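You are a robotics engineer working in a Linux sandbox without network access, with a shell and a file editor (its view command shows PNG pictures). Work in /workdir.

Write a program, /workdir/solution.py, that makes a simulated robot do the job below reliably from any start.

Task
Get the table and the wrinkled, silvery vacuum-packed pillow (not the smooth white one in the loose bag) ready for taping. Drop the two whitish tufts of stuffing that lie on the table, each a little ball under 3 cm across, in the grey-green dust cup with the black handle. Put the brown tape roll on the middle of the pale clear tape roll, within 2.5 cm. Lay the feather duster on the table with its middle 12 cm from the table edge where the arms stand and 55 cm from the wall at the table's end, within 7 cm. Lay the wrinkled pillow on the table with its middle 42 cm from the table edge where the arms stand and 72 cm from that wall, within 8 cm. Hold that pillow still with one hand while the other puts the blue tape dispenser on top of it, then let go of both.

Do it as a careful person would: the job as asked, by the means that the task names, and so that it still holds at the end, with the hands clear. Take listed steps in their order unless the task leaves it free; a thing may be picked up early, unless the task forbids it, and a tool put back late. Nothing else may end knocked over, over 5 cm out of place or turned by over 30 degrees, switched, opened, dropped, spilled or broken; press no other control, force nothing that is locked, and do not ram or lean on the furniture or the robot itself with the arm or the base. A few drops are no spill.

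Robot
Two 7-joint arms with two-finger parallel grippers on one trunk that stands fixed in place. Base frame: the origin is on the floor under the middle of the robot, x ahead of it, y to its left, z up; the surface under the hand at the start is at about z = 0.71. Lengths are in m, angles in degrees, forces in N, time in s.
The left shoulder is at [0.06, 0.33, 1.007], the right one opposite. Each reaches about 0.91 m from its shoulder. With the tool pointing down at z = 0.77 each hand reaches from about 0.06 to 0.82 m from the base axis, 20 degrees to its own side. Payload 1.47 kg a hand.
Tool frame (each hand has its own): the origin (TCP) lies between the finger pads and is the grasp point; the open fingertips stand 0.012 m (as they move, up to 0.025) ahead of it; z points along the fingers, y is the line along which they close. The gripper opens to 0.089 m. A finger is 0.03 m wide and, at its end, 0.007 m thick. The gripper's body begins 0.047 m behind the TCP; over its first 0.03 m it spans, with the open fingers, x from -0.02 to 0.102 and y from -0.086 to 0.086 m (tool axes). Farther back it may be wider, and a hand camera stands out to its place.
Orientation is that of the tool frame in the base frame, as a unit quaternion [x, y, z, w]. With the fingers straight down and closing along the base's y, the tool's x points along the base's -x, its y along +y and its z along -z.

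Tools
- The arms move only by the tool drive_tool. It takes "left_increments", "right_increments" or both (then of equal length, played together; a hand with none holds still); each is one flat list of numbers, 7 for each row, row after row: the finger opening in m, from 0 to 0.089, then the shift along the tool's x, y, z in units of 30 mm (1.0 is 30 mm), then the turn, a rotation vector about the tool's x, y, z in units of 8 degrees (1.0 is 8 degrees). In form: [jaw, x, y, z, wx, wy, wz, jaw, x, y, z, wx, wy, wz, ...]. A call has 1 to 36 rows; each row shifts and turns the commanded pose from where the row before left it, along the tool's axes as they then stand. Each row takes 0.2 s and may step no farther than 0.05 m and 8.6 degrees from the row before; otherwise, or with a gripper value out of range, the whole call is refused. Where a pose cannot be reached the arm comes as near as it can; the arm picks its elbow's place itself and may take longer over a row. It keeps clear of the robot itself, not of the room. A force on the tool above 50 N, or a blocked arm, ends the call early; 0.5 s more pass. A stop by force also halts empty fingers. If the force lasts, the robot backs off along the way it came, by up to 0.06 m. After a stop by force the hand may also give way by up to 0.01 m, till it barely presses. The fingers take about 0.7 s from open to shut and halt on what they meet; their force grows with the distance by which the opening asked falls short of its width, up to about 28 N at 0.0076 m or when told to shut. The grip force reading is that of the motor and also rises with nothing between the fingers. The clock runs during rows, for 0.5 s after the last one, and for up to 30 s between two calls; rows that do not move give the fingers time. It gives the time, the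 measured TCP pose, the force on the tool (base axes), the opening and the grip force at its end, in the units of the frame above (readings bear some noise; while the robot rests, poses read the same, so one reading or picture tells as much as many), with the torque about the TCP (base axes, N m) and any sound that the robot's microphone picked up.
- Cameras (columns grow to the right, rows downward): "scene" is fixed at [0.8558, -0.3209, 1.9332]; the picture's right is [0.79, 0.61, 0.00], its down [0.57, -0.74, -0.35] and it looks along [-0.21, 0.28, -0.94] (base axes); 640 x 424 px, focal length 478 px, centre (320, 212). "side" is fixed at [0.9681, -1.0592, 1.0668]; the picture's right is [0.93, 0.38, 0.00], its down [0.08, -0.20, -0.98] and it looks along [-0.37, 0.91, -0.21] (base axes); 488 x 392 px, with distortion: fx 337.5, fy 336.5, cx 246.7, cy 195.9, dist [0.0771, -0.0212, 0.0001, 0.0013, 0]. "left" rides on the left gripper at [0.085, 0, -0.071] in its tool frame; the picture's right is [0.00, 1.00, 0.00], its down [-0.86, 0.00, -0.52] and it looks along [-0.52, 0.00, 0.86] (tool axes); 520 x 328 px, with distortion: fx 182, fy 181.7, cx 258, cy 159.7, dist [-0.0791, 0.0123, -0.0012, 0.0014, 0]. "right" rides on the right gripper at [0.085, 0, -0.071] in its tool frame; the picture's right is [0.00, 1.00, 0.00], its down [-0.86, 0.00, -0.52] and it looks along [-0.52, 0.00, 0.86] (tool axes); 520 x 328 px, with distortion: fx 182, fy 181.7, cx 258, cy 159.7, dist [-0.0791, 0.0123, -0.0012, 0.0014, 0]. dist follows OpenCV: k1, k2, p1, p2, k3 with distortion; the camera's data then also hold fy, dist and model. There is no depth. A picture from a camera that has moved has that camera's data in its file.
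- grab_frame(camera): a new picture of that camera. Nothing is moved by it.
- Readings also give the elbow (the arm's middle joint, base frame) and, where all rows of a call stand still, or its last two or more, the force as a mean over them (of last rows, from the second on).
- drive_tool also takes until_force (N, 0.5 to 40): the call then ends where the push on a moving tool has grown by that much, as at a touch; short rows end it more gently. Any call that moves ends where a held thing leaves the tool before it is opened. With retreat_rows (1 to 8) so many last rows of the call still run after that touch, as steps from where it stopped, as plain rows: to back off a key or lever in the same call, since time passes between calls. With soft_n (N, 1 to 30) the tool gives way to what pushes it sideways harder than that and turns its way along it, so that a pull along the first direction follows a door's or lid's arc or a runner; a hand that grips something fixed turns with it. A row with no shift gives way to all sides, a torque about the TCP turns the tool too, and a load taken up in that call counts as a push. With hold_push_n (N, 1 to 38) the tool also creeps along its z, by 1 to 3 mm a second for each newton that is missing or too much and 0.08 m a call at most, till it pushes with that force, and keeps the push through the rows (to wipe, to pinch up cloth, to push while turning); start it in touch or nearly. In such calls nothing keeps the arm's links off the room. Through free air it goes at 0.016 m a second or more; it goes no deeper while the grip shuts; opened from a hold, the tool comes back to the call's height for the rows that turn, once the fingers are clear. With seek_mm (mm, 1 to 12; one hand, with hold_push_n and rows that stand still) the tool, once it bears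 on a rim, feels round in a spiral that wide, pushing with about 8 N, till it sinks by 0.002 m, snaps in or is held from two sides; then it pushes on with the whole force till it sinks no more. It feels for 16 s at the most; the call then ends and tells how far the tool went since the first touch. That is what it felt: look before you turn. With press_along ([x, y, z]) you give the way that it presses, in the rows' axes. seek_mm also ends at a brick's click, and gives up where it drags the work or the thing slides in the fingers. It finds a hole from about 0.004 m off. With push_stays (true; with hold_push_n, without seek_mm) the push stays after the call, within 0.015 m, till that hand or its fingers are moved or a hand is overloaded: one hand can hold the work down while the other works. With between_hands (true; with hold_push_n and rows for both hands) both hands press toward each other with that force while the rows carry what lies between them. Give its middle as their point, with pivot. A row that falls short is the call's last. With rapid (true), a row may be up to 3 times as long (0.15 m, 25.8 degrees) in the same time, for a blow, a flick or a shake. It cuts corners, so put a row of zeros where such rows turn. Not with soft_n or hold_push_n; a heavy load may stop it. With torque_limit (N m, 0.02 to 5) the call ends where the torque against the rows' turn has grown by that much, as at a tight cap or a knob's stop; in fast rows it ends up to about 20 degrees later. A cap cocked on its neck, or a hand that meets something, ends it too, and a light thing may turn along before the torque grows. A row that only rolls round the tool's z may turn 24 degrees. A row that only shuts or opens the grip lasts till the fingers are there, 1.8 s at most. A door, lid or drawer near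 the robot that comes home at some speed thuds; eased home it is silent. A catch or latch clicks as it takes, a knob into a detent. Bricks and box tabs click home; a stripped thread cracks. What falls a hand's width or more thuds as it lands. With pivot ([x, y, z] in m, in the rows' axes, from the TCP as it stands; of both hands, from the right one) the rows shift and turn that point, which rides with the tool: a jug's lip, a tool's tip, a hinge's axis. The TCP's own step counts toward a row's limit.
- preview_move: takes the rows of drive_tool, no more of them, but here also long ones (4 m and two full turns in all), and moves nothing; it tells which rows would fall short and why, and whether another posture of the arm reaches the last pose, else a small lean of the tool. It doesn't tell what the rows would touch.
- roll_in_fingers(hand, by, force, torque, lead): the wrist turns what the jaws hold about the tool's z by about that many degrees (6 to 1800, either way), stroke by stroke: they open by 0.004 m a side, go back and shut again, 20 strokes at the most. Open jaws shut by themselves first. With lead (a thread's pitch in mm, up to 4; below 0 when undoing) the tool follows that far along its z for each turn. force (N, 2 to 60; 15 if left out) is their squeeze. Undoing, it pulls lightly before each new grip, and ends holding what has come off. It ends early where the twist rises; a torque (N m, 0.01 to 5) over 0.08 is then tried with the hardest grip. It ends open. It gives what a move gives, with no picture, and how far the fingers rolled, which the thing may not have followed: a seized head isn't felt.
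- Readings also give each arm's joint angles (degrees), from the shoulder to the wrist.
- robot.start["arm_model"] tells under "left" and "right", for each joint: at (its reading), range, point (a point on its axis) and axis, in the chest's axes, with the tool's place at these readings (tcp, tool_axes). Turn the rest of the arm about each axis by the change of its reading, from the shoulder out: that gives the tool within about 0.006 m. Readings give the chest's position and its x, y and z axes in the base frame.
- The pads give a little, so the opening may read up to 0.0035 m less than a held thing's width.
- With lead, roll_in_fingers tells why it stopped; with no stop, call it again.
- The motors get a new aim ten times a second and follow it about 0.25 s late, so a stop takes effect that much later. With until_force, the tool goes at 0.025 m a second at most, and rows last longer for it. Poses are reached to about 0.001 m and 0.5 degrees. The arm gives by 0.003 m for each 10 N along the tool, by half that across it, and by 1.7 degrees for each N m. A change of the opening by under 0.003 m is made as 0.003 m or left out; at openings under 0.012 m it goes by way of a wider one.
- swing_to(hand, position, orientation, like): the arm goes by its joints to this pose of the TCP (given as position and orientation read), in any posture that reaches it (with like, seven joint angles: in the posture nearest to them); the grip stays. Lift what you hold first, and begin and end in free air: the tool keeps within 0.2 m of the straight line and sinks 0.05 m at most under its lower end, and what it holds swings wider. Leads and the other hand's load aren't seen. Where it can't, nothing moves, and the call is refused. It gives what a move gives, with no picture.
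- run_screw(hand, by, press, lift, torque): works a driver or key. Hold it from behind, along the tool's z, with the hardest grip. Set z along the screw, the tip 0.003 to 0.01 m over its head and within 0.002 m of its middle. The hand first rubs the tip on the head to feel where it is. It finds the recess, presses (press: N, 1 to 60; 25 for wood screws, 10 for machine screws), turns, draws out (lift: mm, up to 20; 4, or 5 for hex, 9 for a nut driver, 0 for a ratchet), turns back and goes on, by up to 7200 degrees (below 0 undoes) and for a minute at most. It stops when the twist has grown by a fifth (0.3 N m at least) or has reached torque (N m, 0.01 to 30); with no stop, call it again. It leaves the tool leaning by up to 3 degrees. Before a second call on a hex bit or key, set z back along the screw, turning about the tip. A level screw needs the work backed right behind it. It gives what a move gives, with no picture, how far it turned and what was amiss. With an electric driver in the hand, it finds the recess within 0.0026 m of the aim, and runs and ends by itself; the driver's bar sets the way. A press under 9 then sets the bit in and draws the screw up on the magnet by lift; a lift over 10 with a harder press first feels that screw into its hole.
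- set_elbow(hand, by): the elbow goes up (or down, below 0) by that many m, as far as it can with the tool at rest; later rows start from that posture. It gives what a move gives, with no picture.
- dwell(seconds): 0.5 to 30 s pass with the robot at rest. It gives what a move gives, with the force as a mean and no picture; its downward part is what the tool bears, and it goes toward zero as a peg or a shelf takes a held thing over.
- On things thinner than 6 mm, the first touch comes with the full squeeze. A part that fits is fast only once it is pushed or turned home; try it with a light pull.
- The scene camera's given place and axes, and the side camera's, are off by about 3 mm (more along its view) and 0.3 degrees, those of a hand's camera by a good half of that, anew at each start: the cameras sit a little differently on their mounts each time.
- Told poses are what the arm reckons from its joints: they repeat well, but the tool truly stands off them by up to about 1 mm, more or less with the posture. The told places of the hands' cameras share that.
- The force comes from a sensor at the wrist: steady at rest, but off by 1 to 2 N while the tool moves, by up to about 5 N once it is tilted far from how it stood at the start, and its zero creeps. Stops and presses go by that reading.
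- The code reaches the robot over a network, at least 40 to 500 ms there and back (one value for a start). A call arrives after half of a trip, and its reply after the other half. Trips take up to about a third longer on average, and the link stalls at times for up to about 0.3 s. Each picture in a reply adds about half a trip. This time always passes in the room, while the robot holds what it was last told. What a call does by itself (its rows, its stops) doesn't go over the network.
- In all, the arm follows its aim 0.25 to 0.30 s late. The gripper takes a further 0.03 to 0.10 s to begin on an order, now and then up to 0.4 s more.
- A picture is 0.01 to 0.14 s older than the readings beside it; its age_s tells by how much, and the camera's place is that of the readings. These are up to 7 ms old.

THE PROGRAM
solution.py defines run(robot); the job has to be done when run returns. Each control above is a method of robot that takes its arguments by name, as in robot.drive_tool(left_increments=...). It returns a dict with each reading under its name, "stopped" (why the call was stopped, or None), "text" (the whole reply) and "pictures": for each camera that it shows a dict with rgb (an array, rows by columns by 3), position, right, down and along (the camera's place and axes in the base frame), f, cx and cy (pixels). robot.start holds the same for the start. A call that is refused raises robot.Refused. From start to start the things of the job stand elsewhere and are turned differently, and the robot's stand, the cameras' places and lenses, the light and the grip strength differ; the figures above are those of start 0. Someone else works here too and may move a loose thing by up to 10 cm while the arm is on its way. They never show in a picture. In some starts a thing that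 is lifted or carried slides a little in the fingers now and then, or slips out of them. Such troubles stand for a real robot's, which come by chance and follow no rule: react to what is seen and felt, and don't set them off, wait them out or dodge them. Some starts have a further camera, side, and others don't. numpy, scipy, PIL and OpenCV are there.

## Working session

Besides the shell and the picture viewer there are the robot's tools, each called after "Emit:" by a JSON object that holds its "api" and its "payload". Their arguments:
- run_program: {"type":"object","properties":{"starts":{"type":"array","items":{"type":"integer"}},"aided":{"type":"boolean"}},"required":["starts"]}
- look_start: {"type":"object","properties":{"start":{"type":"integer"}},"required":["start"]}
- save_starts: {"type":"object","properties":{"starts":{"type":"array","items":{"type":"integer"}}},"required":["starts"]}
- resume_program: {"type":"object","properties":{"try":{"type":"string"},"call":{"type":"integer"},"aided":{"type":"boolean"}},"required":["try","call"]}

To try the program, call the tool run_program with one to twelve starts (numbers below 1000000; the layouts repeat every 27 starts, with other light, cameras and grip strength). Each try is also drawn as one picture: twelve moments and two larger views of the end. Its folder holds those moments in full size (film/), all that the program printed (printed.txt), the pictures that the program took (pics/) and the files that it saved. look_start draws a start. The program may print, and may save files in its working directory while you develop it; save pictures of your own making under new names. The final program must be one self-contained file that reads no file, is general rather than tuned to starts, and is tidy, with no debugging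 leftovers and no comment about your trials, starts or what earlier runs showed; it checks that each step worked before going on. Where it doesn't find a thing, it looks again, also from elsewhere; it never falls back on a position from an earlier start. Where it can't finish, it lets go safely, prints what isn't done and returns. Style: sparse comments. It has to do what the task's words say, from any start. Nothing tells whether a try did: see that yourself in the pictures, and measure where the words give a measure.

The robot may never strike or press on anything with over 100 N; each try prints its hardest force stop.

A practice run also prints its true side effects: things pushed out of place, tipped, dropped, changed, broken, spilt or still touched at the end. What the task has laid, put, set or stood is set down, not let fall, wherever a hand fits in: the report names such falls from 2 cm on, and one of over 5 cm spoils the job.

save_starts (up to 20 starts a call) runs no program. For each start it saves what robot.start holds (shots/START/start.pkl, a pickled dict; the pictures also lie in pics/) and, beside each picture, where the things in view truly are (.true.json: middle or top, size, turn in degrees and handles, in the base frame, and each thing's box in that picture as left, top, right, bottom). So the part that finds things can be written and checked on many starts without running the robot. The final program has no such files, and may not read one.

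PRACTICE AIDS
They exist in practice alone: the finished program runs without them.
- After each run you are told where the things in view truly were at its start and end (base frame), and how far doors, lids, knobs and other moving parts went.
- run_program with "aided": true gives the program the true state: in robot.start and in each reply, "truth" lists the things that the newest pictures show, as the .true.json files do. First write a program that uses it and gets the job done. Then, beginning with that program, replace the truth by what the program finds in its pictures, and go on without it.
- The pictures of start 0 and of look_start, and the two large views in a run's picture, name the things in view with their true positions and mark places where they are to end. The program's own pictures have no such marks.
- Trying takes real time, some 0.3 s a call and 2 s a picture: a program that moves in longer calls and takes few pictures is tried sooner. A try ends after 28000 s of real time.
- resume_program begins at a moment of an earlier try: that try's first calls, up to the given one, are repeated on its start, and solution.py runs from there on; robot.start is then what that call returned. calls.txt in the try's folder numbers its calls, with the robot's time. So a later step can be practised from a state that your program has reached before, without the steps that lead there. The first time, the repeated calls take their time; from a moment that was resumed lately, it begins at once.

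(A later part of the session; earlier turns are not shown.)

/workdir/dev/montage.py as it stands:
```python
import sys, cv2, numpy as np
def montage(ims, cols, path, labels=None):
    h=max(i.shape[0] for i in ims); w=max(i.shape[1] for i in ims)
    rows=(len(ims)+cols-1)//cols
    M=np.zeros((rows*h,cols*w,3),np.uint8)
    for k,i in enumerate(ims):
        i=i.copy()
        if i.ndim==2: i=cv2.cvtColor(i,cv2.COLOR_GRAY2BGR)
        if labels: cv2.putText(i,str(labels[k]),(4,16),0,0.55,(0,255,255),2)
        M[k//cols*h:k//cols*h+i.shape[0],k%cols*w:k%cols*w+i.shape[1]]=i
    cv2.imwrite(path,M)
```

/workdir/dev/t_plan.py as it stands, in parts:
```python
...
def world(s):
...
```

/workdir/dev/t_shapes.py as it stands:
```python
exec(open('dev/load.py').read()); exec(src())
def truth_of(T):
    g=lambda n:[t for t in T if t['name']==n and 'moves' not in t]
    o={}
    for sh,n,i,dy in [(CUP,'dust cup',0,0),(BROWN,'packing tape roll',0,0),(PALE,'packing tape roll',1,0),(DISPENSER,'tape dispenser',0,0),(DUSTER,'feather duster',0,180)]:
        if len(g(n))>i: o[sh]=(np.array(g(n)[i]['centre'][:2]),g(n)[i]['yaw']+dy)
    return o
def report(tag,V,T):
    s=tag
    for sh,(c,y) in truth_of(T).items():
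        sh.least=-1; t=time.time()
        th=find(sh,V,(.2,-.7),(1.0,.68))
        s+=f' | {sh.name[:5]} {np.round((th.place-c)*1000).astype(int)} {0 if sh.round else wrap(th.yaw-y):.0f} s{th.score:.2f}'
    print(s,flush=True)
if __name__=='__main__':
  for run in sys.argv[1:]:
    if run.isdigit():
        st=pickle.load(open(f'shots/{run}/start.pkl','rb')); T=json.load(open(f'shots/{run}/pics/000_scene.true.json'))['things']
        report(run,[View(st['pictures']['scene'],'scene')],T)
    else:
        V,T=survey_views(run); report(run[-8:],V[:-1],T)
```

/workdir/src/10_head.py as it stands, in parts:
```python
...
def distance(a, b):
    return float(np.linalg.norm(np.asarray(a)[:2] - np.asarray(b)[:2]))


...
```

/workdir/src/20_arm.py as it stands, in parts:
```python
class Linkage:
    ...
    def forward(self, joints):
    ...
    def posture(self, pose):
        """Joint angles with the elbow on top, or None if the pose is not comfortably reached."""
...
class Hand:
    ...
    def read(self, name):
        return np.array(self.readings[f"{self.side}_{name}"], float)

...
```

```bash
cd /workdir; cat src/80_steps.py; cat dev/trace.py; cat dev/dig.sh dev/build.sh dev/sub.py
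```

```text
class Job(Worker):
    """The steps of the task, each with a check that it has worked."""

    def __init__(self, robot):
        super().__init__(robot)
        self.tufts_left, self.searches, self.missed = 2, 0, []

    def spot_tuft(self, hand, place, reach=0.12):
        view = self.look(hand)
        self.update(view)
        spots = find_tufts([view.without(self.room.things.values())], self.room.table,
                           place - reach - 0.02, place + reach + 0.02, 4)
        spots = [spot for spot in spots if spot.score > TUFT.least and distance(spot.place, place) < reach
                 and sum(distance(spot.place, miss) < 0.01 for miss in self.missed) < 2]
        return max(spots, key=lambda spot: spot.score + 0.3 * (distance(spot.place, place) < 0.02), default=None)

    def pick_tuft(self, hand, tuft):
        """Takes a close look at a likely spot and picks the tuft up if there is one."""
        hand.jaw = TUFT.jaw
        for _ in range(4):
            pose = self.room.choose(hand, grips(tuft), TUFT.jaw, self.grip_obstacles(tuft))[1]
            if pose is None:
                return False
            # Seen from right above, a tuft is clear of the lamps' reflections.
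            self.travel(hand, self.room.lookout(hand, pose, 0.09, 0.075 - pose[4] / 700))
            seen = self.spot_tuft(hand, tuft.place)
            if not seen:
                return False
            self.room.tufts = [other for other in self.room.tufts if distance(other.place, seen.place) > 0.02]
            if distance(seen.place, tuft.place) < 0.02:
                pose[:2] = seen.place
                self.travel(hand, raised(pose, 0.04))
                try:
                    self.take(hand, seen, pose)
                    return True
                except Missed:
                    self.missed.append(seen.place)
            tuft = seen
        return False

    def drop_tuft(self, hand):
        cup = self.known(CUP)
        for _ in range(4):
            # The open half of the cup is split by its handle.
            options = [(abs(turn) / 3000 + abs(lean) / 1000, [*cup.point((u, -0.047)), TABLE + 0.116, cup.yaw + side + turn, lean])
                       for u in (-0.04, 0.04) for side in (0, 180) for turn in (0, -20, 20) for lean in (0, -8, 8)]
            pose = self.room.choose(hand, options, 0.03, self.room.obstacles(CUP, TUFT))[1]
            if pose is None:
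                raise Failed("the dust cup's opening is out of reach")
            self.travel(hand, raised(pose, 0.08))
            seen = self.observe(hand, CUP)
            if seen and distance(seen.place, cup.place) < 0.02 and abs(wrap(seen.yaw - cup.yaw)) < 12:
                pose = Load(cup, pose).pose(seen.place, seen.yaw, 0)
                hand.move(raised(pose, 0.08), raised(pose, 0.045), step=0.02)
                if not hand.lower(pose[2], 3):
                    hand.rest()
                    hand.load = None
                    hand.set_jaw(0.032)
                    self.tufts_left -= 1
                    return hand.move(raised(pose, 0.08), step=0.015)
                hand.move(raised(pose, 0.08), step=0.015)
            cup = seen or self.locate(CUP)
        raise Failed("the fingers do not get into the dust cup")

    def drop_tufts(self):
        hand = self.use(self.right)
        if not self.room.tufts:
            shift, self.searches = 0.04 * (self.searches % 3), self.searches + 1
            spots = [(x + shift, y + shift) for k, x in enumerate((0.26, 0.46, 0.66))
                     for y in (-0.56, -0.36, -0.16, 0.04)[::(-1) ** k]]
            self.note_tufts([self.look_over(hand, spot, 0.92).without(self.room.things.values()) for spot in spots])
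        while self.tufts_left and self.room.tufts:
            if self.pick_tuft(hand, self.room.tufts.pop(0)):
                self.drop_tuft(hand)
        self.room.tufts = []

    def rolls_stacked(self):
        brown = self.known(BROWN)
        return brown.base > 0.02 and distance(brown.place, self.known(PALE).place) < 0.015

    def stack_rolls(self):
        hand = self.left
        self.known(PALE)
        self.pick(hand, BROWN)
        for standoff in (0.05, 0.05, 0.1, 0.1, 0.14):
            pale, load = self.room.things[PALE], hand.load
            turn = load.turn + hand.pose[3]
            options = [(abs(by) / 12000, load.pose(pale.place, turn + by, PALE.top)) for by in range(-180, 180, 15)]
            pose = self.room.choose(hand, options, BROWN.jaw, self.room.obstacles(PALE), load)[1]
            if pose is None:
                raise Failed("there is no room over the pale roll")
            self.travel(hand, self.room.lookout(hand, pose, 0.025, standoff))
            seen = self.observe(hand, PALE)
            if seen and distance(seen.place, pale.place) < 0.02:
                pose = hand.load.pose(seen.place, pose[3] + hand.load.turn, PALE.top)
                self.travel(hand, raised(pose, 0.025))
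                self.put(hand, pose)
                return self.room.doubt(BROWN)
        self.room.doubt(PALE)
        raise Failed("the pale roll was not seen")

    def pillow_track(self, obstacles, reach):
        """The best place for the pillow near its goal, the room on its way there, and the discs that it sweeps."""
        pillow, goal = self.room.things[PILLOW], self.room.table.spot(*PILLOW_GOAL)
        rated = []
        for shift in offsets(reach, 0.01):
            stages = [Thing(PILLOW, place, pillow.yaw) for place in np.linspace(pillow.place, goal + shift, 6)[1:]]
            room = min(clearance(hanging(stage), obstacles) for stage in stages)
            rated.append((np.hypot(*shift) + 3 * max(0.025 - room, 0), room, stages))
        _, room, stages = min(rated, key=lambda entry: entry[0])
        return stages[-1].place, room, np.concatenate([stage.discs() for stage in stages])

    def duster_places(self, reach):
        """Ways (cost, duster) to lie near its goal, wholly on the table and clear of the pillow's place."""
        table = self.room.table
        pillow = self.pillow_track(self.room.obstacles(PILLOW, DUSTER, DISPENSER), 0.05)[2] if PILLOW in self.room.things else np.zeros((0, 4))
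        for shift, yaw in itertools.product(offsets(reach, 0.0125), range(0, 360, 10)):
            duster = Thing(DUSTER, table.spot(*DUSTER_GOAL) + shift, yaw)
            discs = hanging(duster)
            if (table.from_edge(discs) - discs[:, 2]).min() > 0.005 and clearance(discs, pillow) > 0.02:
                yield np.hypot(*shift) + abs(heading(yaw) @ table.outward) / 100, duster

    def duster_pose(self, load, reach):
        options = [(cost, load.pose(duster.place, duster.yaw, 0)) for cost, duster in self.duster_places(reach)]
        return self.room.choose(self.left, options, DUSTER.jaw, self.room.obstacles(DUSTER), load)

    def clear_the_way(self):
        """Moves the dispenser aside if it stands where the duster or the pillow has to go."""
        things, hand = self.room.things, self.left
        if DISPENSER not in things or PILLOW not in things or things[DISPENSER].base > 0.02:
            return
        blocked = self.pillow_track(things[DISPENSER].discs(), 0.021)[1] < 0.02
        if DUSTER in things and not self.lies_right(DUSTER):
            load = Load(things[DUSTER], self.grip_pose(hand, things[DUSTER]))
            blocked = blocked or self.duster_pose(load, 0.029)[0] < 0.027
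        if blocked:
            places = sorted(self.duster_places(0.026), key=lambda place: place[0])
            keep_out = np.concatenate([self.pillow_track(self.room.obstacles(PILLOW, DUSTER, DISPENSER), 0.05)[2],
                                       *(duster.discs() + [0, 0, 0.02, 0] for _, duster in places[:4])])
            self.pick(hand, DISPENSER)
            self.set_aside(hand, keep_out)

    def lies_right(self, shape):
        goal, within = {DUSTER: (DUSTER_GOAL, 0.058), PILLOW: (PILLOW_GOAL, 0.062)}[shape]
        thing = self.known(shape)
        return thing.base < 0.02 and distance(thing.place, self.room.table.spot(*goal)) < within

    def lay_duster(self):
        hand = self.left
        self.clear_the_way()
        self.pick(hand, DUSTER)
        for _ in range(3):
            pose = self.duster_pose(hand.load, 0.051)[1]
            if pose is None:
                break
            self.travel(hand, raised(pose, 0.09))
            self.observe(hand)
            if clearance(hand_body(pose, DUSTER.jaw, hand.load), self.room.obstacles()) > 0.003:
                self.put(hand, pose)
                return self.room.doubt(DUSTER)
        raise Failed("there is no room for the feather duster")

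    def press_pillow(self, hand, spots, jaw, pull=(0, 0)):
        """Comes down on one of the spots (cost, place) and presses lightly; returns the force reading in free air."""
        options = [(cost + lean / 1500 + abs(turn) / 6000,
                    [*spot, tool_height(0.036 + fingertip(jaw), lean), hand.linkage.azimuth(spot) + turn, lean])
                   for cost, spot in spots for turn in (0, -20, 20) for lean in (0, 12, 24, 36)]
        options = [option for option in options if self.room.reaches(hand, np.add(option[1], [*pull, 0, 0, 0]))]
        pose = self.room.choose(self.use(hand), options, jaw, self.room.obstacles(PILLOW))[1]
        if pose is None:
            raise Failed("the wrinkled pillow is out of reach")
        hand.jaw = jaw
        self.travel(hand, raised(pose, 0.06))
        hand.move(raised(pose, 0.025), step=0.02)
        hand.rest()
        free, hand.pressing = hand.upward_force, True
        if not hand.lower(pose[2] - 0.025, 2):
            raise Failed("the fingers did not meet the pillow")
        hand.press(free + 5)
        return free

    def lay_pillow(self):
        hand = self.right
        for _ in range(3):
            pillow = self.known(PILLOW)
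            self.clear_the_way()
            riders = [DISPENSER] if self.known(DISPENSER).base > 0.02 else []
            place = self.pillow_track(self.room.obstacles(PILLOW, *riders), 0.05)[0]
            pull = place - pillow.place
            if np.linalg.norm(pull) < 0.02 and self.lies_right(PILLOW):
                return
            # Drawn by a point ahead of its middle, the pillow follows without turning.
            spots = [(abs(ahead - 0.04) / 3, pillow.place + ahead * heading(bearing(pull))) for ahead in (0.02, 0.04, 0.06)]
            self.press_pillow(hand, spots, 0.08, pull)
            hand.drive(between(hand.pose, hand.pose + [*pull, 0, 0, 0], 0.012))
            pillow.place = place
            self.room.doubt(PILLOW, *riders)
            hand.move(raised(hand.pose, 0.08), step=0.02)
            hand.pressing = False

    def pillow_loaded(self):
        dispenser, pillow = self.known(DISPENSER), self.known(PILLOW)
        along, across = np.abs(turned(dispenser.place - pillow.place, -pillow.yaw))
        return dispenser.base > 0.02 and along < 0.17 and across < 0.07

    def load_pillow(self):
        holder, hand = self.right, self.left
        if not self.lies_right(PILLOW):
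            return self.lay_pillow()
        pillow = self.known(PILLOW)
        free = self.press_pillow(holder, [(abs(u + 0.16), pillow.point((u, 0))) for u in (-0.15, -0.16, -0.17)], 0.03)
        holder.set_jaw(0.0)
        self.pick(hand, DISPENSER)
        self.observe(hand)
        if not (holder.pressing and holder.press(free + 4)):
            raise Failed("the pillow is not held")
        options = [(abs(by) / 12000 + np.hypot(u - 0.03, v),
                    hand.load.pose(pillow.point((u, v)), hand.pose[3] + hand.load.turn + by, 0.061))
                   for by in range(-180, 180, 15) for u in (0.03, 0.06) for v in (0, 0.02)]
        obstacles = np.r_[self.room.obstacles(PILLOW), self.pressing_hands()]
        pose = self.room.choose(hand, options, DISPENSER.jaw, obstacles, hand.load)[1]
        if pose is None:
            raise Failed("there is no room over the pillow")
        self.travel(hand, raised(pose, 0.028))
        self.put(hand, pose)
        self.park(holder)
        self.room.doubt(DISPENSER)

    def attempt(self, step, done, tries):
        """Repeats a step until its check passes; False if it never does."""
        for left in reversed(range(tries + 1)):
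            try:
                if done():
                    return True
                if left:
                    step()
            except self.troubles as trouble:
                print(f"Trouble: {trouble}")
                self.recover(trouble)
        return False

    def work(self):
        """Does all steps, looks everything over once more, and returns what is not done."""
        steps = {"both tufts in the dust cup": (self.drop_tufts, lambda: not self.tufts_left),
                 "the brown roll on the pale roll": (self.stack_rolls, self.rolls_stacked),
                 "the feather duster in its place": (self.lay_duster, lambda: self.lies_right(DUSTER)),
                 "the wrinkled pillow in its place": (self.lay_pillow, lambda: self.lies_right(PILLOW)),
                 "the tape dispenser on the pillow": (self.load_pillow, self.pillow_loaded)}
        for step, done in steps.values():
            self.attempt(step, done, 5)
        self.room.doubt(BROWN, DUSTER, PILLOW, DISPENSER)
        undone = [name for name, (step, done) in steps.items() if not self.attempt(step, done, 2)]
        self.recover(None)
        return undone


def run(robot):
    job = Job(robot)
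    for _ in range(3):
        try:
            job.survey()
            break
        except job.troubles as trouble:
            print(f"Trouble: {trouble}")
    for name in job.work() if job.room else ["the whole job"]:
        print(f"Not done: {name}")


# ---- dev tracing ----
import json as _json, time as _time, traceback as _tb
_L = open('log.txt', 'w'); _S = {'depth': 0, 'R': None, 'truth': {}, 'n': 0, 'shots': []}
def _f(x):
    if isinstance(x, Thing):
        s = f"<{x.shape.name.split()[-1] if x.shape not in (BROWN, PALE) else x.shape.name.split()[0]} {x.place[0]:.3f},{x.place[1]:.3f} y{x.yaw:.0f} b{x.base:.3f} s{x.score:.2f}"
        T = _S['truth'].get(x.shape)
        if T:
            t = min(T, key=lambda t: distance(t['centre'], x.place))
            s += f" e{distance(t['centre'], x.place) * 1000:.0f}"
        return s + '>'
    if isinstance(x, Shape): return x.name
    if isinstance(x, Hand): return x.side[0].upper()
    if isinstance(x, np.ndarray) and x.size < 8: return '[' + ' '.join(f'{v:.3f}' if abs(v) < 2 else f'{v:.0f}' for v in x.ravel()) + ']'
    if isinstance(x, (list, tuple)) and len(x) < 9: return '(' + ' '.join(map(_f, x)) + ')'
    if isinstance(x, (float, np.floating)): return f'{x:.3f}'
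    if isinstance(x, (int, bool, str, type(None), np.bool_, Exception)): return str(x)
    return '.'
def _log(s):
    _L.write(f"{_S['R']['time']:6.1f} #{_S['n']} " + ' ' * _S['depth'] + s + '\n'); _L.flush()
def _wrap(cls, name, enter=False):
    fn = getattr(cls, name)
    def w(self, *a, **k):
        args = ' '.join(map(_f, ([self] if cls is Hand else []) + list(a)))
        if enter: _log(f'> {name} {args}')
        _S['depth'] += 1
        try: r = fn(self, *a, **k)
        except Exception as e:
            _S['depth'] -= 1; _log(f'! {name} {args}: {type(e).__name__} {e}'); raise
        _S['depth'] -= 1
        extra = f' z{self.pose[2]:.4f} F{self.upward_force:.1f} w{self.width:.4f}' if cls is Hand else ''
        if name == 'observe' and a[0].load: extra = ' held ' + _f(a[0].load.thing(a[0].pose))
        if not enter or r is not None: _log(f'{name} {"" if enter else args} -> {_f(r)}{extra}')
        return r
    w.__name__ = name
    setattr(cls, name, w)
for _n in 'lower set_jaw press'.split(): _wrap(Hand, _n)
for _n in 'observe locate locate_pillow'.split(): _wrap(Worker, _n)
for _n in 'pick take put set_aside recover let_go sweep'.split(): _wrap(Worker, _n, True)
for _n in 'spot_tuft'.split(): _wrap(Job, _n)
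for _n in 'drop_tufts pick_tuft drop_tuft stack_rolls lay_duster lay_pillow load_pillow press_pillow'.split(): _wrap(Job, _n, True)
def _truth(T):
    g = lambda n: [t for t in T if t['name'] == n and 'moves' not in t]
    for sh, n in [(CUP, 'dust cup'), (BROWN, 'packing tape roll'), (PALE, 'packing tape roll'), (DISPENSER, 'tape dispenser'), (DUSTER, 'feather duster'), (PILLOW, 'vacuum-packed pillow'), (TUFT, 'stuffing tuft')]:
        _S['truth'][sh] = g(n)
class _Proxy:
    def __init__(self, robot): self._r = robot; self.start = robot.start; self.Refused = robot.Refused
    def __getattr__(self, name):
        fn = getattr(self._r, name)
        def call(**k):
            try: r = fn(**k)
            except self.Refused as e:
                _log(f'REFUSED {name} {e}'); raise
            finally: _S['n'] += 1
            if name == 'grab_frame':
                if r.get('truth'): _truth(r['truth'])
                _S['shots'].append({'n': _S['n'], 'cam': k['camera'], 'truth': r.get('truth'), **{q: v for q, v in _S['R'].items() if q.startswith(('left_', 'right_'))}})
            elif r.get('stopped') and not ('until_force' in k and 'as much as' in r['stopped']): _log(f'STOP {name} {r["stopped"][:150]}')
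            if r.get('sound') or 'hear' in r.get('text', '') or 'thud' in r.get('text', ''): _log('SOUND ' + str(r.get('sound') or [l for l in r['text'].split('\n') if 'hear' in l or 'thud' in l]))
            return r
        return call
_init, _survey, _run = Worker.__init__, Worker.survey, run
def _init2(self, robot):
    _init(self, robot); _S['R'] = self.left.readings; _S['job'] = self
def _survey2(self):
    _survey(self)
    _S['truth'] = {}; _truth([t for s in _S['shots'] for t in s['truth'] or []])
    _log('survey ' + ' '.join(map(_f, self.room.things.values())) + ' goals ' + _f(self.room.table.spot(.12, .55)) + _f(self.room.table.spot(.42, .72)))
    _log('tufts ' + _f(self.room.tufts))
Worker.__init__, Worker.survey = _init2, _survey2
def run(robot):
    t0 = _time.process_time()
    try: _run(_Proxy(robot))
    except Exception:
        _log(_tb.format_exc()); raise
    finally:
        _log(f'cpu {_time.process_time() - t0:.0f}')
        _json.dump({'truth': robot.start.get('truth'), 'shots': _S['shots']}, open('log.json', 'w'))
#!/bin/sh
# anomalies in the logs of a run number
for d in /workdir/runs/$1*; do echo "== $(basename $d) $(tail -1 $d/log.txt | cut -c1-30)"; grep -E "STOP|REFUSED|! |recover|sweep|let_go|SOUND|-> False$|Traceback|Error|press .*False|(spot_tuft|observe . [a-z]).*-> None" $d/log.txt | cut -c1-${2:-150}; done
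#!/bin/sh
# usage: dev/build.sh [extra files appended]
cd /workdir && cat src/*.py "$@" > solution.py && python3 -c "import ast;ast.parse(open('solution.py').read())" && wc -l solution.py
def sub(f,*pairs):
    f='/workdir/src/'+f if '/' not in f else f
    s=open(f).read()
    for a,b in zip(pairs[::2],pairs[1::2]):
        assert s.count(a)==1,(f,a,s.count(a)); s=s.replace(a,b)
    open(f,'w').write(s)
def swap(f,start,end,new):
    f='/workdir/src/'+f if '/' not in f else f
    s=open(f).read(); a=s.index(start); b=s.index(end,a) if end else len(s)
    open(f,'w').write(s[:a]+new+s[b:])
```

```bash
cd /workdir; ls runs | tail -20; cut -c1-210 runs/016_start40/log.txt | head -70
```

```text
010_start37
011_start2
012_start2
013_start11
013_start4
013_start6
013_start7
014_start4
015_start17
015_start4
015_start8
015_start9
016_start40
016_start41
016_start46
016_start47
016_start48
016_start49
016_start50
016_start53
   1.4 #1 set_jaw R 0.020 -> 0.020 z1.0584 F0.0 w0.0196
   5.8 #4 set_jaw L 0.020 -> 0.020 z1.0847 F-0.1 w0.0199
   9.6 #5 > sweep 
  60.4 #52 sweep  -> .
  60.4 #52 survey <cup 0.323,-0.283 y91 b0.000 s0.70> <brown 0.484,0.498 y0 b0.000 s0.95> <dispenser 0.627,0.294 y-143 b0.000 s0.75> <pale 0.423,0.353 y0 b0.000 s0.85> <duster 0.931,0.379 y10 b0.000 s0.87> <pil
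  60.4 #52 tufts (<tuft 0.458,-0.384 y0 b0.000 s0.75> <tuft 0.461,-0.679 y0 b0.000 s0.49> <tuft 0.501,-0.342 y0 b0.000 s0.42> <tuft 0.475,0.140 y0 b0.000 s0.34> <tuft 0.199,0.024 y0 b0.000 s0.25>)
  60.4 #52 > drop_tufts 
  60.4 #52  > pick_tuft R <tuft 0.458,-0.384 y0 b0.000 s0.75>
  67.5 #54   spot_tuft R [0.458 -0.384] -> <tuft 0.460,-0.386 y0 b0.000 s1.04>
  69.7 #55   > take R <tuft 0.460,-0.386 y0 b0.000 s1.04> [0.460 -0.386 0.736 -30 0.000]
  80.0 #63    lower R 0.736 4 -> False z0.7365 F0.1 w0.0496
  81.8 #64    set_jaw R 0.000 -> 0.008 z0.7365 F0.1 w0.0076
  83.0 #65  pick_tuft  -> True
  83.0 #65  > drop_tuft R
  89.0 #67   observe R dust cup -> <cup 0.260,-0.192 y-97 b0.000 s0.60> held <tuft 0.370,-0.243 y121 b0.169 s1.00>
  93.3 #71   observe R dust cup -> <cup 0.279,-0.203 y58 b0.000 s0.52> held <tuft 0.219,-0.148 y113 b0.169 s1.00>
  97.3 #74   observe R dust cup -> <cup 0.382,-0.285 y-89 b0.000 s0.60> held <tuft 0.340,-0.195 y88 b0.169 s1.00>
 101.3 #78   observe R dust cup -> None held <tuft 0.335,-0.247 y121 b0.169 s1.00>
 115.2 #91    > sweep 
 177.4 #142    sweep  -> .
 177.4 #142   locate dust cup -> <cup 1.018,-0.389 y92 b0.000 s0.50>
 177.4 #142  ! drop_tuft R: Failed the fingers do not get into the dust cup
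 177.4 #142 ! drop_tufts : Failed the fingers do not get into the dust cup
 177.4 #142 > recover the fingers do not get into the dust cup
 180.8 #144  > set_aside R
 182.1 #146   STOP drive_tool stopped in row 8 (right hand): the force on the tool passed its limit at 57 N (the readings are from after the stop); the commanded pose is now the me
 185.2 #147  ! set_aside R: Failed the right arm does not get there: stopped in row 8 (right hand): the force on the tool passed its limit at 57 N (the readings are from after the stop); the commanded pose is n
 186.1 #148  > set_aside R
 186.1 #149   STOP drive_tool stopped in row 4 (right hand): the force on the tool passed its limit at 58 N (the readings are from after the stop); the commanded pose is now the me
 188.9 #150  ! set_aside R: Failed the right arm does not get there: stopped in row 4 (right hand): the force on the tool passed its limit at 58 N (the readings are from after the stop); the commanded pose is n
 189.7 #151  > let_go R
 199.9 #159   lower R 0.726 2.500 -> True z0.9021 F0.3 w0.0051
 199.9 #160    SOUND ['heard: thud']
 201.7 #160   set_jaw R 0.050 -> 0.050 z0.9021 F0.2 w0.0503
 204.9 #163 > drop_tufts 
 204.9 #163  > pick_tuft R <tuft 0.379,-0.401 y30 b0.000 s0.00>
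 208.7 #166   STOP swing_to stopped (right hand): the held thing left the tool; the commanded pose is now the measured one
 212.7 #169   STOP drive_tool stopped in row 3 (right hand): the force on the tool passed its limit at 58 N (the readings are from after the stop); the commanded pose is now the me
 214.9 #170  ! pick_tuft R <tuft 0.379,-0.401 y30 b0.000 s0.00>: Failed the right arm does not get there: stopped in row 3 (right hand): the force on the tool passed its limit at 58 N (the readings are from aft
 214.9 #170 ! drop_tufts : Failed the right arm does not get there: stopped in row 3 (right hand): the force on the tool passed its limit at 58 N (the readings are from after the stop); the commanded pose is no
 214.9 #170 > recover the right arm does not get there: stopped in row 3 (right hand): the force on the tool passed its limit at 58 N (the readings are from after the stop); the commanded pose is now the measur
 218.4 #173 > drop_tufts 
 218.4 #173  > pick_tuft R <tuft 0.461,-0.679 y0 b0.000 s0.49>
 218.4 #173  pick_tuft  -> False
 218.4 #173  > pick_tuft R <tuft 0.501,-0.342 y0 b0.000 s0.42>
 224.1 #177   spot_tuft R [0.501 -0.342] -> <tuft 0.481,-0.342 y0 b0.000 s0.40>
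 225.0 #179   spot_tuft R [0.481 -0.342] -> None
 225.0 #179  pick_tuft  -> False
 225.0 #179  > pick_tuft R <tuft 0.475,0.140 y0 b0.000 s0.34>
 231.1 #183   spot_tuft R [0.475 0.140] -> None
 231.1 #183  pick_tuft  -> False
 231.1 #183  > pick_tuft R <tuft 0.199,0.024 y0 b0.000 s0.25>
 233.8 #185   spot_tuft R [0.199 0.024] -> None
 233.8 #185  pick_tuft  -> False
 233.8 #185 > drop_tufts 
 283.4 #231  > pick_tuft R <tuft 0.479,-0.466 y0 b0.000 s1.01>
 289.5 #233   spot_tuft R [0.479 -0.466] -> <tuft 0.479,-0.463 y0 b0.000 s1.04>
 292.0 #234   > take R <tuft 0.479,-0.463 y0 b0.000 s1.04> [0.479 -0.463 0.736 15 0.000]
 295.6 #236    lower R 0.736 4 -> False z0.7365 F0.5 w0.0507
 298.2 #237    set_jaw R 0.000 -> 0.007 z0.7365 F3.1 w0.0072
 299.5 #238  pick_tuft  -> True
 299.5 #238  > drop_tuft R
 299.5 #238  ! drop_tuft R: Failed the dust cup's opening is out of reach
 299.5 #238 ! drop_tufts : Failed the dust cup's opening is out of reach
 299.5 #238 > recover the dust cup's opening is out of reach
 300.6 #239  > set_aside R
 302.3 #241   observe R -> None held <tuft 0.479,-0.463 y0 b0.025 s1.00>
 302.3 #241   > put R [0.479 -0.463 0.736 15 0.000]
 314.7 #251    lower R 0.722 2.500 -> True z0.7374 F0.5 w0.0072
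 316.5 #252    set_jaw R 0.050 -> 0.050 z0.7374 F0.5 w0.0496
```

```bash
cd /workdir; cut -c1-200 runs/016_start46/log.txt | head -120; cat dev/t_plan.py dev/load.py dev/pic.py
```

```text
   2.1 #1 set_jaw R 0.020 -> 0.020 z1.1510 F0.1 w0.0197
   6.1 #3 set_jaw L 0.020 -> 0.020 z1.1525 F0.1 w0.0197
   9.7 #4 > sweep 
  65.1 #49 sweep  -> .
  65.1 #49 survey <cup 0.380,-0.433 y-94 b0.000 s0.67> <brown 0.539,0.419 y0 b0.000 s0.90> <dispenser 0.360,0.169 y148 b0.000 s0.88> <pale 0.366,0.410 y0 b0.000 s0.86> <duster 0.931,0.381 y10 b0.000 s
  65.1 #49 tufts (<tuft 0.466,-0.682 y0 b0.000 s0.46> <tuft 0.388,-0.181 y0 b0.000 s0.41> <tuft 0.798,-0.477 y0 b0.000 s0.27> <tuft 0.745,-0.627 y0 b0.000 s0.26> <tuft 0.475,0.143 y0 b0.000 s0.26> <tu
  65.1 #49 > drop_tufts 
  65.1 #49  > pick_tuft R <tuft 0.466,-0.682 y0 b0.000 s0.46>
  65.1 #49  pick_tuft  -> False
  65.1 #49  > pick_tuft R <tuft 0.388,-0.181 y0 b0.000 s0.41>
  75.8 #53   spot_tuft R [0.388 -0.181] -> <tuft 0.394,-0.181 y0 b0.000 s0.96>
  77.5 #54   > take R <tuft 0.394,-0.181 y0 b0.000 s0.96> [0.394 -0.181 0.736 15 0.000]
  81.4 #56    lower R 0.736 4 -> False z0.7365 F0.3 w0.0496
  83.3 #57    set_jaw R 0.000 -> 0.007 z0.7365 F0.3 w0.0072
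  84.6 #58  pick_tuft  -> True
  84.6 #58  > drop_tuft R
  90.0 #60   observe R dust cup -> <cup 0.380,-0.439 y-94 b0.000 s0.90> held <tuft 0.336,-0.390 y-109 b0.169 s1.00>
  94.9 #62   lower R 0.826 3 -> False z0.8260 F0.7 w0.0072
  98.2 #64   set_jaw R 0.032 -> 0.032 z0.8260 F0.4 w0.0319
 100.1 #65  > pick_tuft R <tuft 0.798,-0.477 y0 b0.000 s0.27>
 105.2 #67   spot_tuft R [0.798 -0.477] -> None
 105.2 #67  pick_tuft  -> False
 105.2 #67  > pick_tuft R <tuft 0.745,-0.627 y0 b0.000 s0.26>
 108.3 #69   spot_tuft R [0.745 -0.627] -> <tuft 0.701,-0.663 y0 b0.000 s0.59>
 114.9 #73   spot_tuft R [0.701 -0.663] -> <tuft 0.656,-0.738 y0 b0.000 s0.59>
 114.9 #73  pick_tuft  -> False
 114.9 #73  > pick_tuft R <tuft 0.475,0.143 y0 b0.000 s0.26>
 127.1 #78   spot_tuft R [0.475 0.143] -> None
 127.1 #78  pick_tuft  -> False
 127.1 #78  > pick_tuft R <tuft 0.208,-0.109 y0 b0.000 s0.26>
 132.8 #82   spot_tuft R [0.208 -0.109] -> None
 132.8 #82  pick_tuft  -> False
 132.8 #82 > drop_tufts 
 190.2 #128  > pick_tuft R <tuft 0.321,-0.337 y0 b0.000 s0.43>
 190.2 #128  pick_tuft  -> False
 190.2 #128  > pick_tuft R <tuft 0.433,-0.310 y0 b0.000 s0.32>
 194.7 #130   spot_tuft R [0.433 -0.310] -> <tuft 0.428,-0.309 y0 b0.000 s0.94>
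 197.3 #131   > take R <tuft 0.428,-0.309 y0 b0.000 s0.94> [0.428 -0.309 0.739 75 -10]
 201.2 #133    lower R 0.739 4 -> False z0.7389 F0.5 w0.0499
 203.1 #134    set_jaw R 0.000 -> 0.007 z0.7389 F3.2 w0.0067
 204.4 #135  pick_tuft  -> True
 204.4 #135  > drop_tuft R
 208.0 #137   observe R dust cup -> <cup 0.379,-0.440 y-95 b0.000 s0.93> held <tuft 0.336,-0.396 y-9 b0.167 s1.00>
 212.8 #139   lower R 0.826 3 -> False z0.8260 F0.2 w0.0067
 216.1 #141   set_jaw R 0.032 -> 0.032 z0.8260 F0.2 w0.0319
 218.0 #142 > stack_rolls 
 218.0 #142  > pick L brown roll
 224.6 #146   observe L brown roll -> <brown 0.542,0.419 y0 b0.000 s0.90>
 224.6 #146   > take L <brown 0.542,0.419 y0 b0.000 s0.90> [0.542 0.376 0.748 0.000 0.000]
 230.3 #148    lower L 0.748 4 -> False z0.7480 F0.0 w0.0415
 232.2 #149    set_jaw L 0.000 -> 0.018 z0.7480 F0.2 w0.0180
 236.7 #152  observe L pale roll -> <pale 0.362,0.410 y0 b0.000 s0.96> held <brown 0.322,0.402 y0 b0.073 s1.00>
 238.3 #153  > put L [0.356 0.375 0.796 0.000 0.000]
 244.6 #157   lower L 0.782 2.500 -> True z0.7971 F-0.7 w0.0180
 246.4 #158   set_jaw L 0.042 -> 0.042 z0.7971 F-0.4 w0.0423
 252.1 #163 locate brown roll -> <brown 0.358,0.418 y0 b0.048 s0.86>
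 252.1 #163 > lay_duster 
 252.1 #163  > pick L tape dispenser
 258.1 #167   observe L tape dispenser -> <dispenser 0.360,0.171 y149 b0.000 s0.97>
 258.1 #167   > take L <dispenser 0.360,0.171 y149 b0.000 s0.97> [0.348 0.228 0.760 44 0.000]
 263.9 #169    lower L 0.760 4 -> False z0.7600 F0.1 w0.0383
 265.9 #170    set_jaw L 0.000 -> 0.016 z0.7600 F0.0 w0.0159
 267.2 #171  > set_aside L .
 270.9 #173   observe L -> None held <dispenser 0.520,0.331 y149 b0.025 s1.00>
 270.9 #173   > put L [0.508 0.388 0.760 44 0.000]
 277.6 #177    lower L 0.746 2.500 -> True z0.7614 F0.0 w0.0159
 279.3 #178    set_jaw L 0.038 -> 0.038 z0.7614 F-0.1 w0.0383
 281.4 #179  > pick L feather duster
 286.0 #181   observe L feather duster -> <duster 0.929,0.386 y9 b0.000 s1.00>
 286.0 #181   > take L <duster 0.929,0.386 y9 b0.000 s1.00> [0.870 0.377 0.744 9 28]
 292.8 #183    lower L 0.744 4 -> False z0.7445 F0.3 w0.0847
 295.7 #184    set_jaw L 0.000 -> 0.036 z0.7445 F6.1 w0.0357
 308.8 #191  observe L -> None held <duster 0.303,0.051 y-90 b0.090 s1.00>
 308.8 #191  > put L [0.303 0.111 0.744 -90 28]
 315.5 #195   lower L 0.730 2.500 -> True z0.7502 F0.0 w0.0357
 317.6 #196   set_jaw L 0.085 -> 0.085 z0.7502 F0.1 w0.0853
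 328.0 #205 locate feather duster -> <duster 0.308,0.045 y-88 b0.000 s0.93>
 328.0 #205 > lay_pillow 
 328.0 #205  > press_pillow R ((0.007 [0.810 -0.063]) (0.000 [0.790 -0.068]) (0.007 [0.771 -0.073])) 0.080 [-0.227 -0.061]
 347.5 #214   lower R 0.766 2 -> True z0.7858 F2.0 w0.0800
 355.4 #220   press R 5.800 -> True z0.7786 F5.9 w0.0803
 355.4 #220  press_pillow  -> 0.800
 371.7 #231  locate_pillow  -> <pillow 0.609,-0.127 y99 b0.000 s0.11>
 371.7 #231 > load_pillow 
 371.7 #231  > press_pillow R ((0.010 [0.632 -0.275]) (0.000 [0.634 -0.285]) (0.010 [0.635 -0.295])) 0.030
 382.0 #236   lower R 0.773 2 -> True z0.7910 F2.2 w0.0299
 389.9 #242   press R 5.700 -> True z0.7838 F6.7 w0.0299
 389.9 #242  press_pillow  -> 0.700
 396.3 #243  set_jaw R 0.000 -> 0.001 z0.7838 F5.3 w0.0012
 396.3 #243  > pick L tape dispenser
 398.6 #245   observe L tape dispenser -> <dispenser 0.522,0.335 y155 b0.000 s0.93>
 398.6 #245   > take L <dispenser 0.522,0.335 y155 b0.000 s0.93> [0.504 0.390 0.760 50 0.000]
 404.5 #247    lower L 0.760 4 -> False z0.7600 F-0.4 w0.0380
 406.4 #248    set_jaw L 0.000 -> 0.016 z0.7600 F0.1 w0.0157
 407.7 #250  observe L -> None held <dispenser 0.522,0.335 y155 b0.022 s1.00>
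 407.7 #250  press R 4.700 -> True z0.7838 F5.4 w0.0012
 413.2 #251  > put L [0.586 -0.042 0.821 50 0.000]
 419.5 #255   lower L 0.807 2.500 -> True z0.8231 F-0.7 w0.0157
 421.2 #256   set_jaw L 0.038 -> 0.038 z0.8231 F0.0 w0.0380
 425.3 #258  set_jaw R 0.030 -> 0.030 z0.7838 F4.5 w0.0299
 438.2 #266 locate tape dispenser -> <dispenser 0.607,-0.095 y161 b0.058 s0.92>
 449.6 #273 locate brown roll -> <brown 0.358,0.418 y0 b0.048 s0.90>
 463.5 #285 locate feather duster -> <duster 0.306,0.053 y-89 b0.000 s0.91>
 481.2 #298 locate_pillow  -> <pillow 0.608,-0.126 y100 b0.000 s0.11>
 494.6 #305 locate tape dispenser -> <dispenser 0.607,-0.095 y161 b0.058 s0.91>
 494.6 #305 > recover None
 504.2 #311 cpu 19
exec(open('dev/t_shapes.py').read().split("if __name__")[0])
import os
if not os.path.exists('dev/clutter.npy'):
    V=shots('011_start2',0,49); T=json.load(open('runs/011_start2/log.json'))['truth']
    W=[v.without([Thing(sh,c,y) for sh,(c,y) in truth_of(T).items()]+[Thing(PILLOW,(.82,.041),100)]) for v in V]
    np.save('dev/clutter.npy',find_clutter(W,Table(W))-[0,.7,0,0])
CL=np.load('dev/clutter.npy')
class Fake: pass
def world(s):
    st=pickle.load(open(f'shots/{s}/start.pkl','rb')); T=[]
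    for f in sorted(glob.glob(f'shots/{s}/pics/*.true.json')):
        t=json.load(open(f))['things']
        if len(t)>len(T): T=t
    r=Fake(); r.start=st; job=Job(r)
    wall=[t for t in T if t['name']=='packing table'][0]['centre'][1]+.807
    tb=Table.__new__(Table); tb.outward,tb.edge,tb.wallward,tb.wall=np.array([1.,0]),.182,np.array([0,1.]),wall
    th={sh:Thing(sh,c,y) for sh,(c,y) in truth_of(T).items()}; th[PILLOW]=Thing(PILLOW,(.825,wall-.659),100)
    job.room=Room(tb,CL+[0,wall,0,0],th)
    return job,[Thing(TUFT,t['centre'][:2]) for t in T if t['name']=='stuffing tuft'],wall
if __name__=='__main__':
  for s in range(27):
    job,tufts,wall=world(s); room=job.room; th=room.things; L,R=job.left,job.right; o=f'{s:2} w{wall:.2f} '
    def ch(tag,hand,opts,jaw,obs,load=None):
        global o
        r,p=room.choose(hand,opts,jaw,obs,load); o+=f'{tag} {r*1000:3.0f}'+(f'/{p[4]:<3.0f}' if p is not None else '/-- '); return p
    if len(th)<6: print(s,'incomplete'); continue
    for t in tufts: ch(' t',R,grips(t),.05,room.obstacles())
    cup=th[CUP]; ch(' cup',R,[(abs(turn)/3000+abs(lean)/1000,[*cup.point((u,-.047)),TABLE+.116,cup.yaw+side+turn,lean]) for u in(-.04,.04) for side in(0,180) for turn in(0,-20,20) for lean in(0,-8,8)],.03,room.obstacles(CUP))
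    p=ch(' brown',L,grips(th[BROWN]),BROWN.jaw,room.obstacles(BROWN)); ld=Load(th.pop(BROWN),p)
    ch(' stack',L,[(0,ld.pose(th[PALE].place,y,.048)) for y in range(0,360,15)],BROWN.jaw,room.obstacles(PALE),ld)
    th[BROWN]=Thing(BROWN,th[PALE].place,0,.048)
    ch(' disp',L,grips(th[DISPENSER]),DISPENSER.jaw,room.obstacles(DISPENSER))
    moved=[]
    def pick(hand,shape):
        pose=job.grip_pose(hand,th[shape]); hand.load=Load(th.pop(shape),pose); hand.aim=(pose[:3],tool_axes(*pose[3:]))
    def aside(hand,keep):
        global o
        p=job.free_pose(hand,keep); th[DISPENSER]=hand.load.thing(p); o+=f' ASIDE{np.round(th[DISPENSER].place-[0,wall],2)}'; hand.load=None
    job.pick,job.set_aside=pick,aside
    job.clear_the_way()
    p=ch(' duster',L,grips(th[DUSTER]),DUSTER.jaw,room.obstacles(DUSTER)); ld=Load(th.pop(DUSTER),p); o+=f'u{-ld.offset[0]:.2f}'
    p=ch(' lay',L,[(c,ld.pose(d.place,d.yaw,0)) for c,d in job.duster_places(.051)],DUSTER.jaw,room.obstacles(),ld)
    d=th[DUSTER]=ld.thing(p); o+=f'off{distance(d.place,room.table.spot(*DUSTER_GOAL))*1000:.0f} y{wrap(d.yaw):.0f}'
    pl,r,_=job.pillow_track(room.obstacles(PILLOW),.05); o+=f' pillow {r*1000:.0f} off{distance(pl,room.table.spot(*PILLOW_GOAL))*1000:.0f}'
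    th[PILLOW].place=pl
    ch(' disp',L,grips(th[DISPENSER]),DISPENSER.jaw,room.obstacles(DISPENSER))
    print(o,flush=True)
import sys,glob,json,pickle,time; sys.path.insert(0,'/workdir/dev')
from montage import *
from vis import loadpic
def src(*ns):
    return '\n'.join(open(f).read() for f in sorted(glob.glob('/workdir/src/*.py')) if not ns or int(f.split('/')[-1][:2]) in ns)
def survey_views(run):
    log=json.load(open(run+'/log.json'))
    fs=[f for f in sorted(glob.glob(run+'/pics/*.png')) if '/000_' not in f]
    out=[]
    for f,s in zip(fs,log['shots']):
        v=View(loadpic(f),s['cam']); v.cam=s['cam']; v.file=f; v.state=s
        for side in ('left','right'):
            R=Rotation.from_quat(s[side+'_orientation']).as_matrix()
            for q in gripper_parts(s[side+'_gripper_width']): v.hide(np.array(s[side+'_position'])+q@R.T)
        out.append(v)
    return out,log['truth']
SURVEYS=['runs/009_start1','runs/009_start5']+sorted(glob.glob('/workdir/runs/010_*'))
def rundir(r): return r if '/' in r else sorted(glob.glob(f'/workdir/runs/*{r}'))[-1]
def shot_file(run,n):
    run=rundir(run); log=json.load(open(run+'/log.json')); fs=[f for f in sorted(glob.glob(run+'/pics/*.png'),key=lambda f:int(f.split('/')[-1].split('_')[0])) if '/000_' not in f]
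    k=max(i for i,s in enumerate(log['shots']) if s['n']<=n); return fs[k],log['shots'][k]
def shot(run,n):
    f,s=shot_file(run,n); v=View(loadpic(f),s['cam']); v.state=s; v.file=f
    for side in ('left','right'):
        R=Rotation.from_quat(s[side+'_orientation']).as_matrix()
        for q in gripper_parts(s[side+'_gripper_width']): v.hide(np.array(s[side+'_position'])+q@R.T)
    return v
def shots(run,a,b):
    return [shot(run,s['n']) for s in json.load(open(rundir(run)+'/log.json'))['shots'] if a<=s['n']<=b]
# usage: pic.py RUNSUFFIX scale cols callnumbers...
exec(open('/workdir/dev/load.py').read())
sc=float(sys.argv[2]); ns=sys.argv[4:]
montage([cv2.resize(cv2.imread(shot_file(sys.argv[1],int(n))[0]),None,fx=sc,fy=sc,interpolation=cv2.INTER_CUBIC) for n in ns],int(sys.argv[3]),'/workdir/view/a.png',ns)
```

```bash
cd /workdir; cat > /tmp/k.py <<'E'
exec(open('dev/t_plan.py').read().split("if __name__")[0])
job,t,w=world(21); L=job.left.linkage
print(np.degrees(L.range).round(), L.points.round(3), L.tcp)
for p in [(.27,.139,.744,-70,28),(.27,.139,.834,-70,28),(.303,.111,.744,-90,28),(.303,.111,.834,-90,28),(.303,.111,.9,-90,28),(.303,.161,.834,-90,28),(.303,.211,.834,-90,28),(.303,.211,.9,-90,28),(.33,.211,.9,-90,28),(.3,.33,.83,0,0),(.25,.33,.83,0,0),(.3,.33,.95,0,0),(.38,.33,1.03,0,10),(.3,.25,.83,0,0),(.3,.25,.95,0,20)]:
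    p=np.array(p,float); j=L.posture(p)
    if j is None: print(p,None); continue
    pts=L.forward(j)[2]
    print(p,np.degrees(j).round(),'elbow',pts[3].round(3),'wrist',pts[5].round(3),'d',np.linalg.norm(pts[5]-L.shoulder).round(3),distance(pts[5],L.shoulder).__round__(3))
E
python3 /tmp/k.py; grep -h -n -E "put L|STOP|REFUSED|! " runs/016_start48/log.txt | cut -c1-260 | head -20; grep -h survey runs/01[1-6]*/log.txt | grep -o "<cup[^>]*>" | awk '{print $5}' | sort | tr '\n' ' '
```

```text
35: 163.4 #91  > put L [0.279 0.447 0.796 0.000 0.000]
47: 215.7 #118  > put L [0.270 0.139 0.744 -70 28]
50: 234.5 #130   REFUSED swing_to it found no way there; nothing moved
51: 237.8 #133  REFUSED swing_to it found no way there; nothing moved
52: 237.8 #135  STOP drive_tool stopped in row 3 (left hand): the arm was blocked (forearm on something outside); the commanded pose is now the measured one
53: 240.6 #136 ! locate feather duster: Failed the left arm does not get there: stopped in row 3 (left hand): the arm was blocked (forearm on something outside); the commanded pose is now the measured one
55: 242.9 #139  STOP drive_tool stopped in row 2 (left hand): the arm was blocked; the commanded pose is now the measured one
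56: 247.1 #142  STOP drive_tool stopped in row 2 (left hand): the arm was blocked (forearm on something outside); the commanded pose is now the measured one
57: 251.2 #145  STOP drive_tool stopped in row 2 (left hand): the arm was blocked (forearm on something outside); the commanded pose is now the measured one
58: 254.1 #146  STOP drive_tool stopped in row 1 (left hand): the arm was blocked (forearm on something outside); the commanded pose is now the measured one
80: 368.6 #211  > put L [0.660 -0.035 0.821 -49 0.000]
s0.63> s0.64 s0.64> s0.65 s0.67> s0.69 s0.69> s0.70> s0.73> s0.74 s0.74 s0.74> s0.75 s0.76 s0.83> s0.84 s0.90 Traceback (most recent call last):
  File "/tmp/k.py", line 1, in <module>
    exec(open('dev/t_plan.py').read().split("if __name__")[0])
    ~~~~^^^^^^^^^^^^^^^^^^^^^^^^^^^^^^^^^^^^^^^^^^^^^^^^^^^^^^
  File "<string>", line 1
    exec(open('dev/t_shapes.py').read().split("
                                              ^
SyntaxError: unterminated string literal (detected at line 1)
```

```bash
cd /workdir; cat dev/t_reg.py | head -60; grep -h -B1 -A0 "lower" runs/01[56]*/log.txt | grep -c lower; for d in runs/01[56]*; do grep -h "put L" $d/log.txt | grep " 2[08]\]\| 3[6]\]\| 44\]" | cut -c1-70; done
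```

```text
# regression of single-view search against truth. usage: t_reg.py SHAPE [runs...]
exec(open('/workdir/dev/load.py').read()); exec(src())
NAMES={CUP:'dust cup',DISPENSER:'tape dispenser',DUSTER:'feather duster'}
def all_shots(run):
    log=json.load(open(run+'/log.json')); fs=[f for f in sorted(glob.glob(run+'/pics/*.png'),key=lambda f:int(f.split('/')[-1].split('_')[0])) if '/000_' not in f]
    for f,s in zip(fs,log['shots']):
        if s.get('truth'): yield f,s
def mkview(f,s):
    v=View(loadpic(f),s['cam']); v.state=s; v.file=f
    for side in ('left','right'):
        R=Rotation.from_quat(s[side+'_orientation']).as_matrix()
        for q in gripper_parts(s[side+'_gripper_width']): v.hide(np.array(s[side+'_position'])+q@R.T)
    return v
def cases(shape,runs,maxd=.22):
    out=[]
    for run in runs:
        for f,s in all_shots(run):
            for t in s['truth']:
                if t['name']==NAMES[shape] and 'moves' not in t and t.get('tilt',0)<10:
                    th=Thing(shape,t['centre'][:2],t['yaw']+180*(shape is DUSTER),t['foot_top_z'][0]-TABLE)
                    v=mkview(f,s)
                    o=np.c_[th.point(shape.pairs[:,0]),np.full(len(shape.pairs),TABLE+th.base+shape.level)]
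                    if distance(v.origin,th.place)<maxd and v.sample(v.free,o[None])[1].mean()>.5 and v.origin[2]-TABLE-th.base>.17: out.append((v,th))
    return out
if __name__=='__main__':
    runs=SURVEYS+['runs/011_start2']+glob.glob('runs/013_*')
    C=cases(DISPENSER,runs); print(len(C))
    for a,b in [(.06,.1),(.045,.06),(.035,.05),(.03,.035),(.02,.04)]:
        CHANNELS['blue']=lambda rgb: np.clip((-warmth(rgb)-a)/b,0,1)
        S=[];N=[]
        for v,th in C:
            v.channels={}; DISPENSER.least=0
            f=find(DISPENSER,[v],th.place-.1,th.place+.1,th.base)
            S.append((f.score,distance(f.point(HUB),th.point(HUB))*1000,abs(wrap(f.yaw-th.yaw))) if f else (0,99,99))
        for v,th in C[::4]:
            w=v.without([th]); f=find(DISPENSER,[w],v.origin[:2]-.2,v.origin[:2]+.2); N.append(f.score if f else 0)
        S=np.array(S); print(a,b,'score',np.percentile(S[:,0],[0,5,50]).round(2),'err',np.percentile(S[:,1],[50,90,100]).round(1),'yaw',np.percentile(S[:,2],[50,90,100]).round(0),'false',np.round(max(N),2),flush=True)
169
 232.0 #142  > put L [0.330 0.103 0.744 -120 36]
 184.7 #116  > put L [0.321 0.098 0.744 -110 36]
 193.8 #119  > put L [0.321 0.101 0.744 -110 36]
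 199.7 #134  > put L [0.304 0.159 0.744 -90 28]
 437.1 #326  > put L [0.303 0.113 0.744 -90 28]
 337.2 #204  > put L [0.303 0.210 0.744 -90 28]
 308.8 #191  > put L [0.303 0.111 0.744 -90 28]
 233.8 #137  > put L [0.301 0.213 0.744 -90 28]
 215.7 #118  > put L [0.270 0.139 0.744 -70 28]
 214.4 #121  > put L [0.298 0.101 0.744 60 28]
 244.7 #143  > put L [0.303 0.165 0.744 -90 28]
 284.4 #158  > put L [0.303 0.116 0.744 -90 28]
```

```bash
cd /workdir; sed -i '1s/.*/exec(open("dev\/t_plan.py").read().split("\\nif __name__")[0])/' /tmp/k.py; python3 /tmp/k.py; sed -n 40,50p runs/016_start48/log.txt | cut -c1-160; sed -n 115,134p runs/016_start48/calls.txt | cut -c1-200
```

```text
 182.2 #104  > pick L feather duster
 188.3 #106   observe L feather duster -> <duster 0.927,0.434 y8 b0.000 s1.00>
 190.3 #108   observe L feather duster -> <duster 0.932,0.436 y9 b0.000 s1.00>
 190.3 #108   > take L <duster 0.932,0.436 y9 b0.000 s1.00> [0.873 0.427 0.744 9 28]
 196.8 #110    lower L 0.744 4 -> False z0.7445 F0.6 w0.0843
 199.8 #111    set_jaw L 0.000 -> 0.037 z0.7445 F5.7 w0.0371
 215.7 #118  observe L -> None held <duster 0.291,0.083 y-70 b0.090 s1.00>
 215.7 #118  > put L [0.270 0.139 0.744 -70 28]
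 232.4 #129   lower L 0.730 2.500 -> True z0.7494 F-0.1 w0.0371
 234.5 #130   set_jaw L 0.085 -> 0.085 z0.7494 F0.2 w0.0847
 234.5 #130   REFUSED swing_to it found no way there; nothing moved
115 209.9 s drive_tool
116 211.6 s swing_to
117 215.7 s drive_tool
118 216.0 s grab_frame
119 217.8 s drive_tool
120 219.1 s drive_tool
121 220.6 s drive_tool
122 222.9 s drive_tool
123 224.4 s drive_tool
124 225.7 s drive_tool
125 227.1 s drive_tool
126 228.3 s drive_tool
127 229.8 s drive_tool
128 231.0 s drive_tool
129 232.4 s drive_tool
130 234.5 s drive_tool
131 236.3 s drive_tool
132 237.8 s drive_tool
133 239.6 s drive_tool
134 240.6 s drive_toolTraceback (most recent call last):
  File "/tmp/k.py", line 2, in <module>
    job,t,w=world(21); L=job.left.linkage
            ~~~~~^^^^
  File "<string>", line 14, in world
  File "<string>", line 1204, in __init__
  File "<string>", line 922, in __init__
AttributeError: 'Fake' object has no attribute 'Refused'
```

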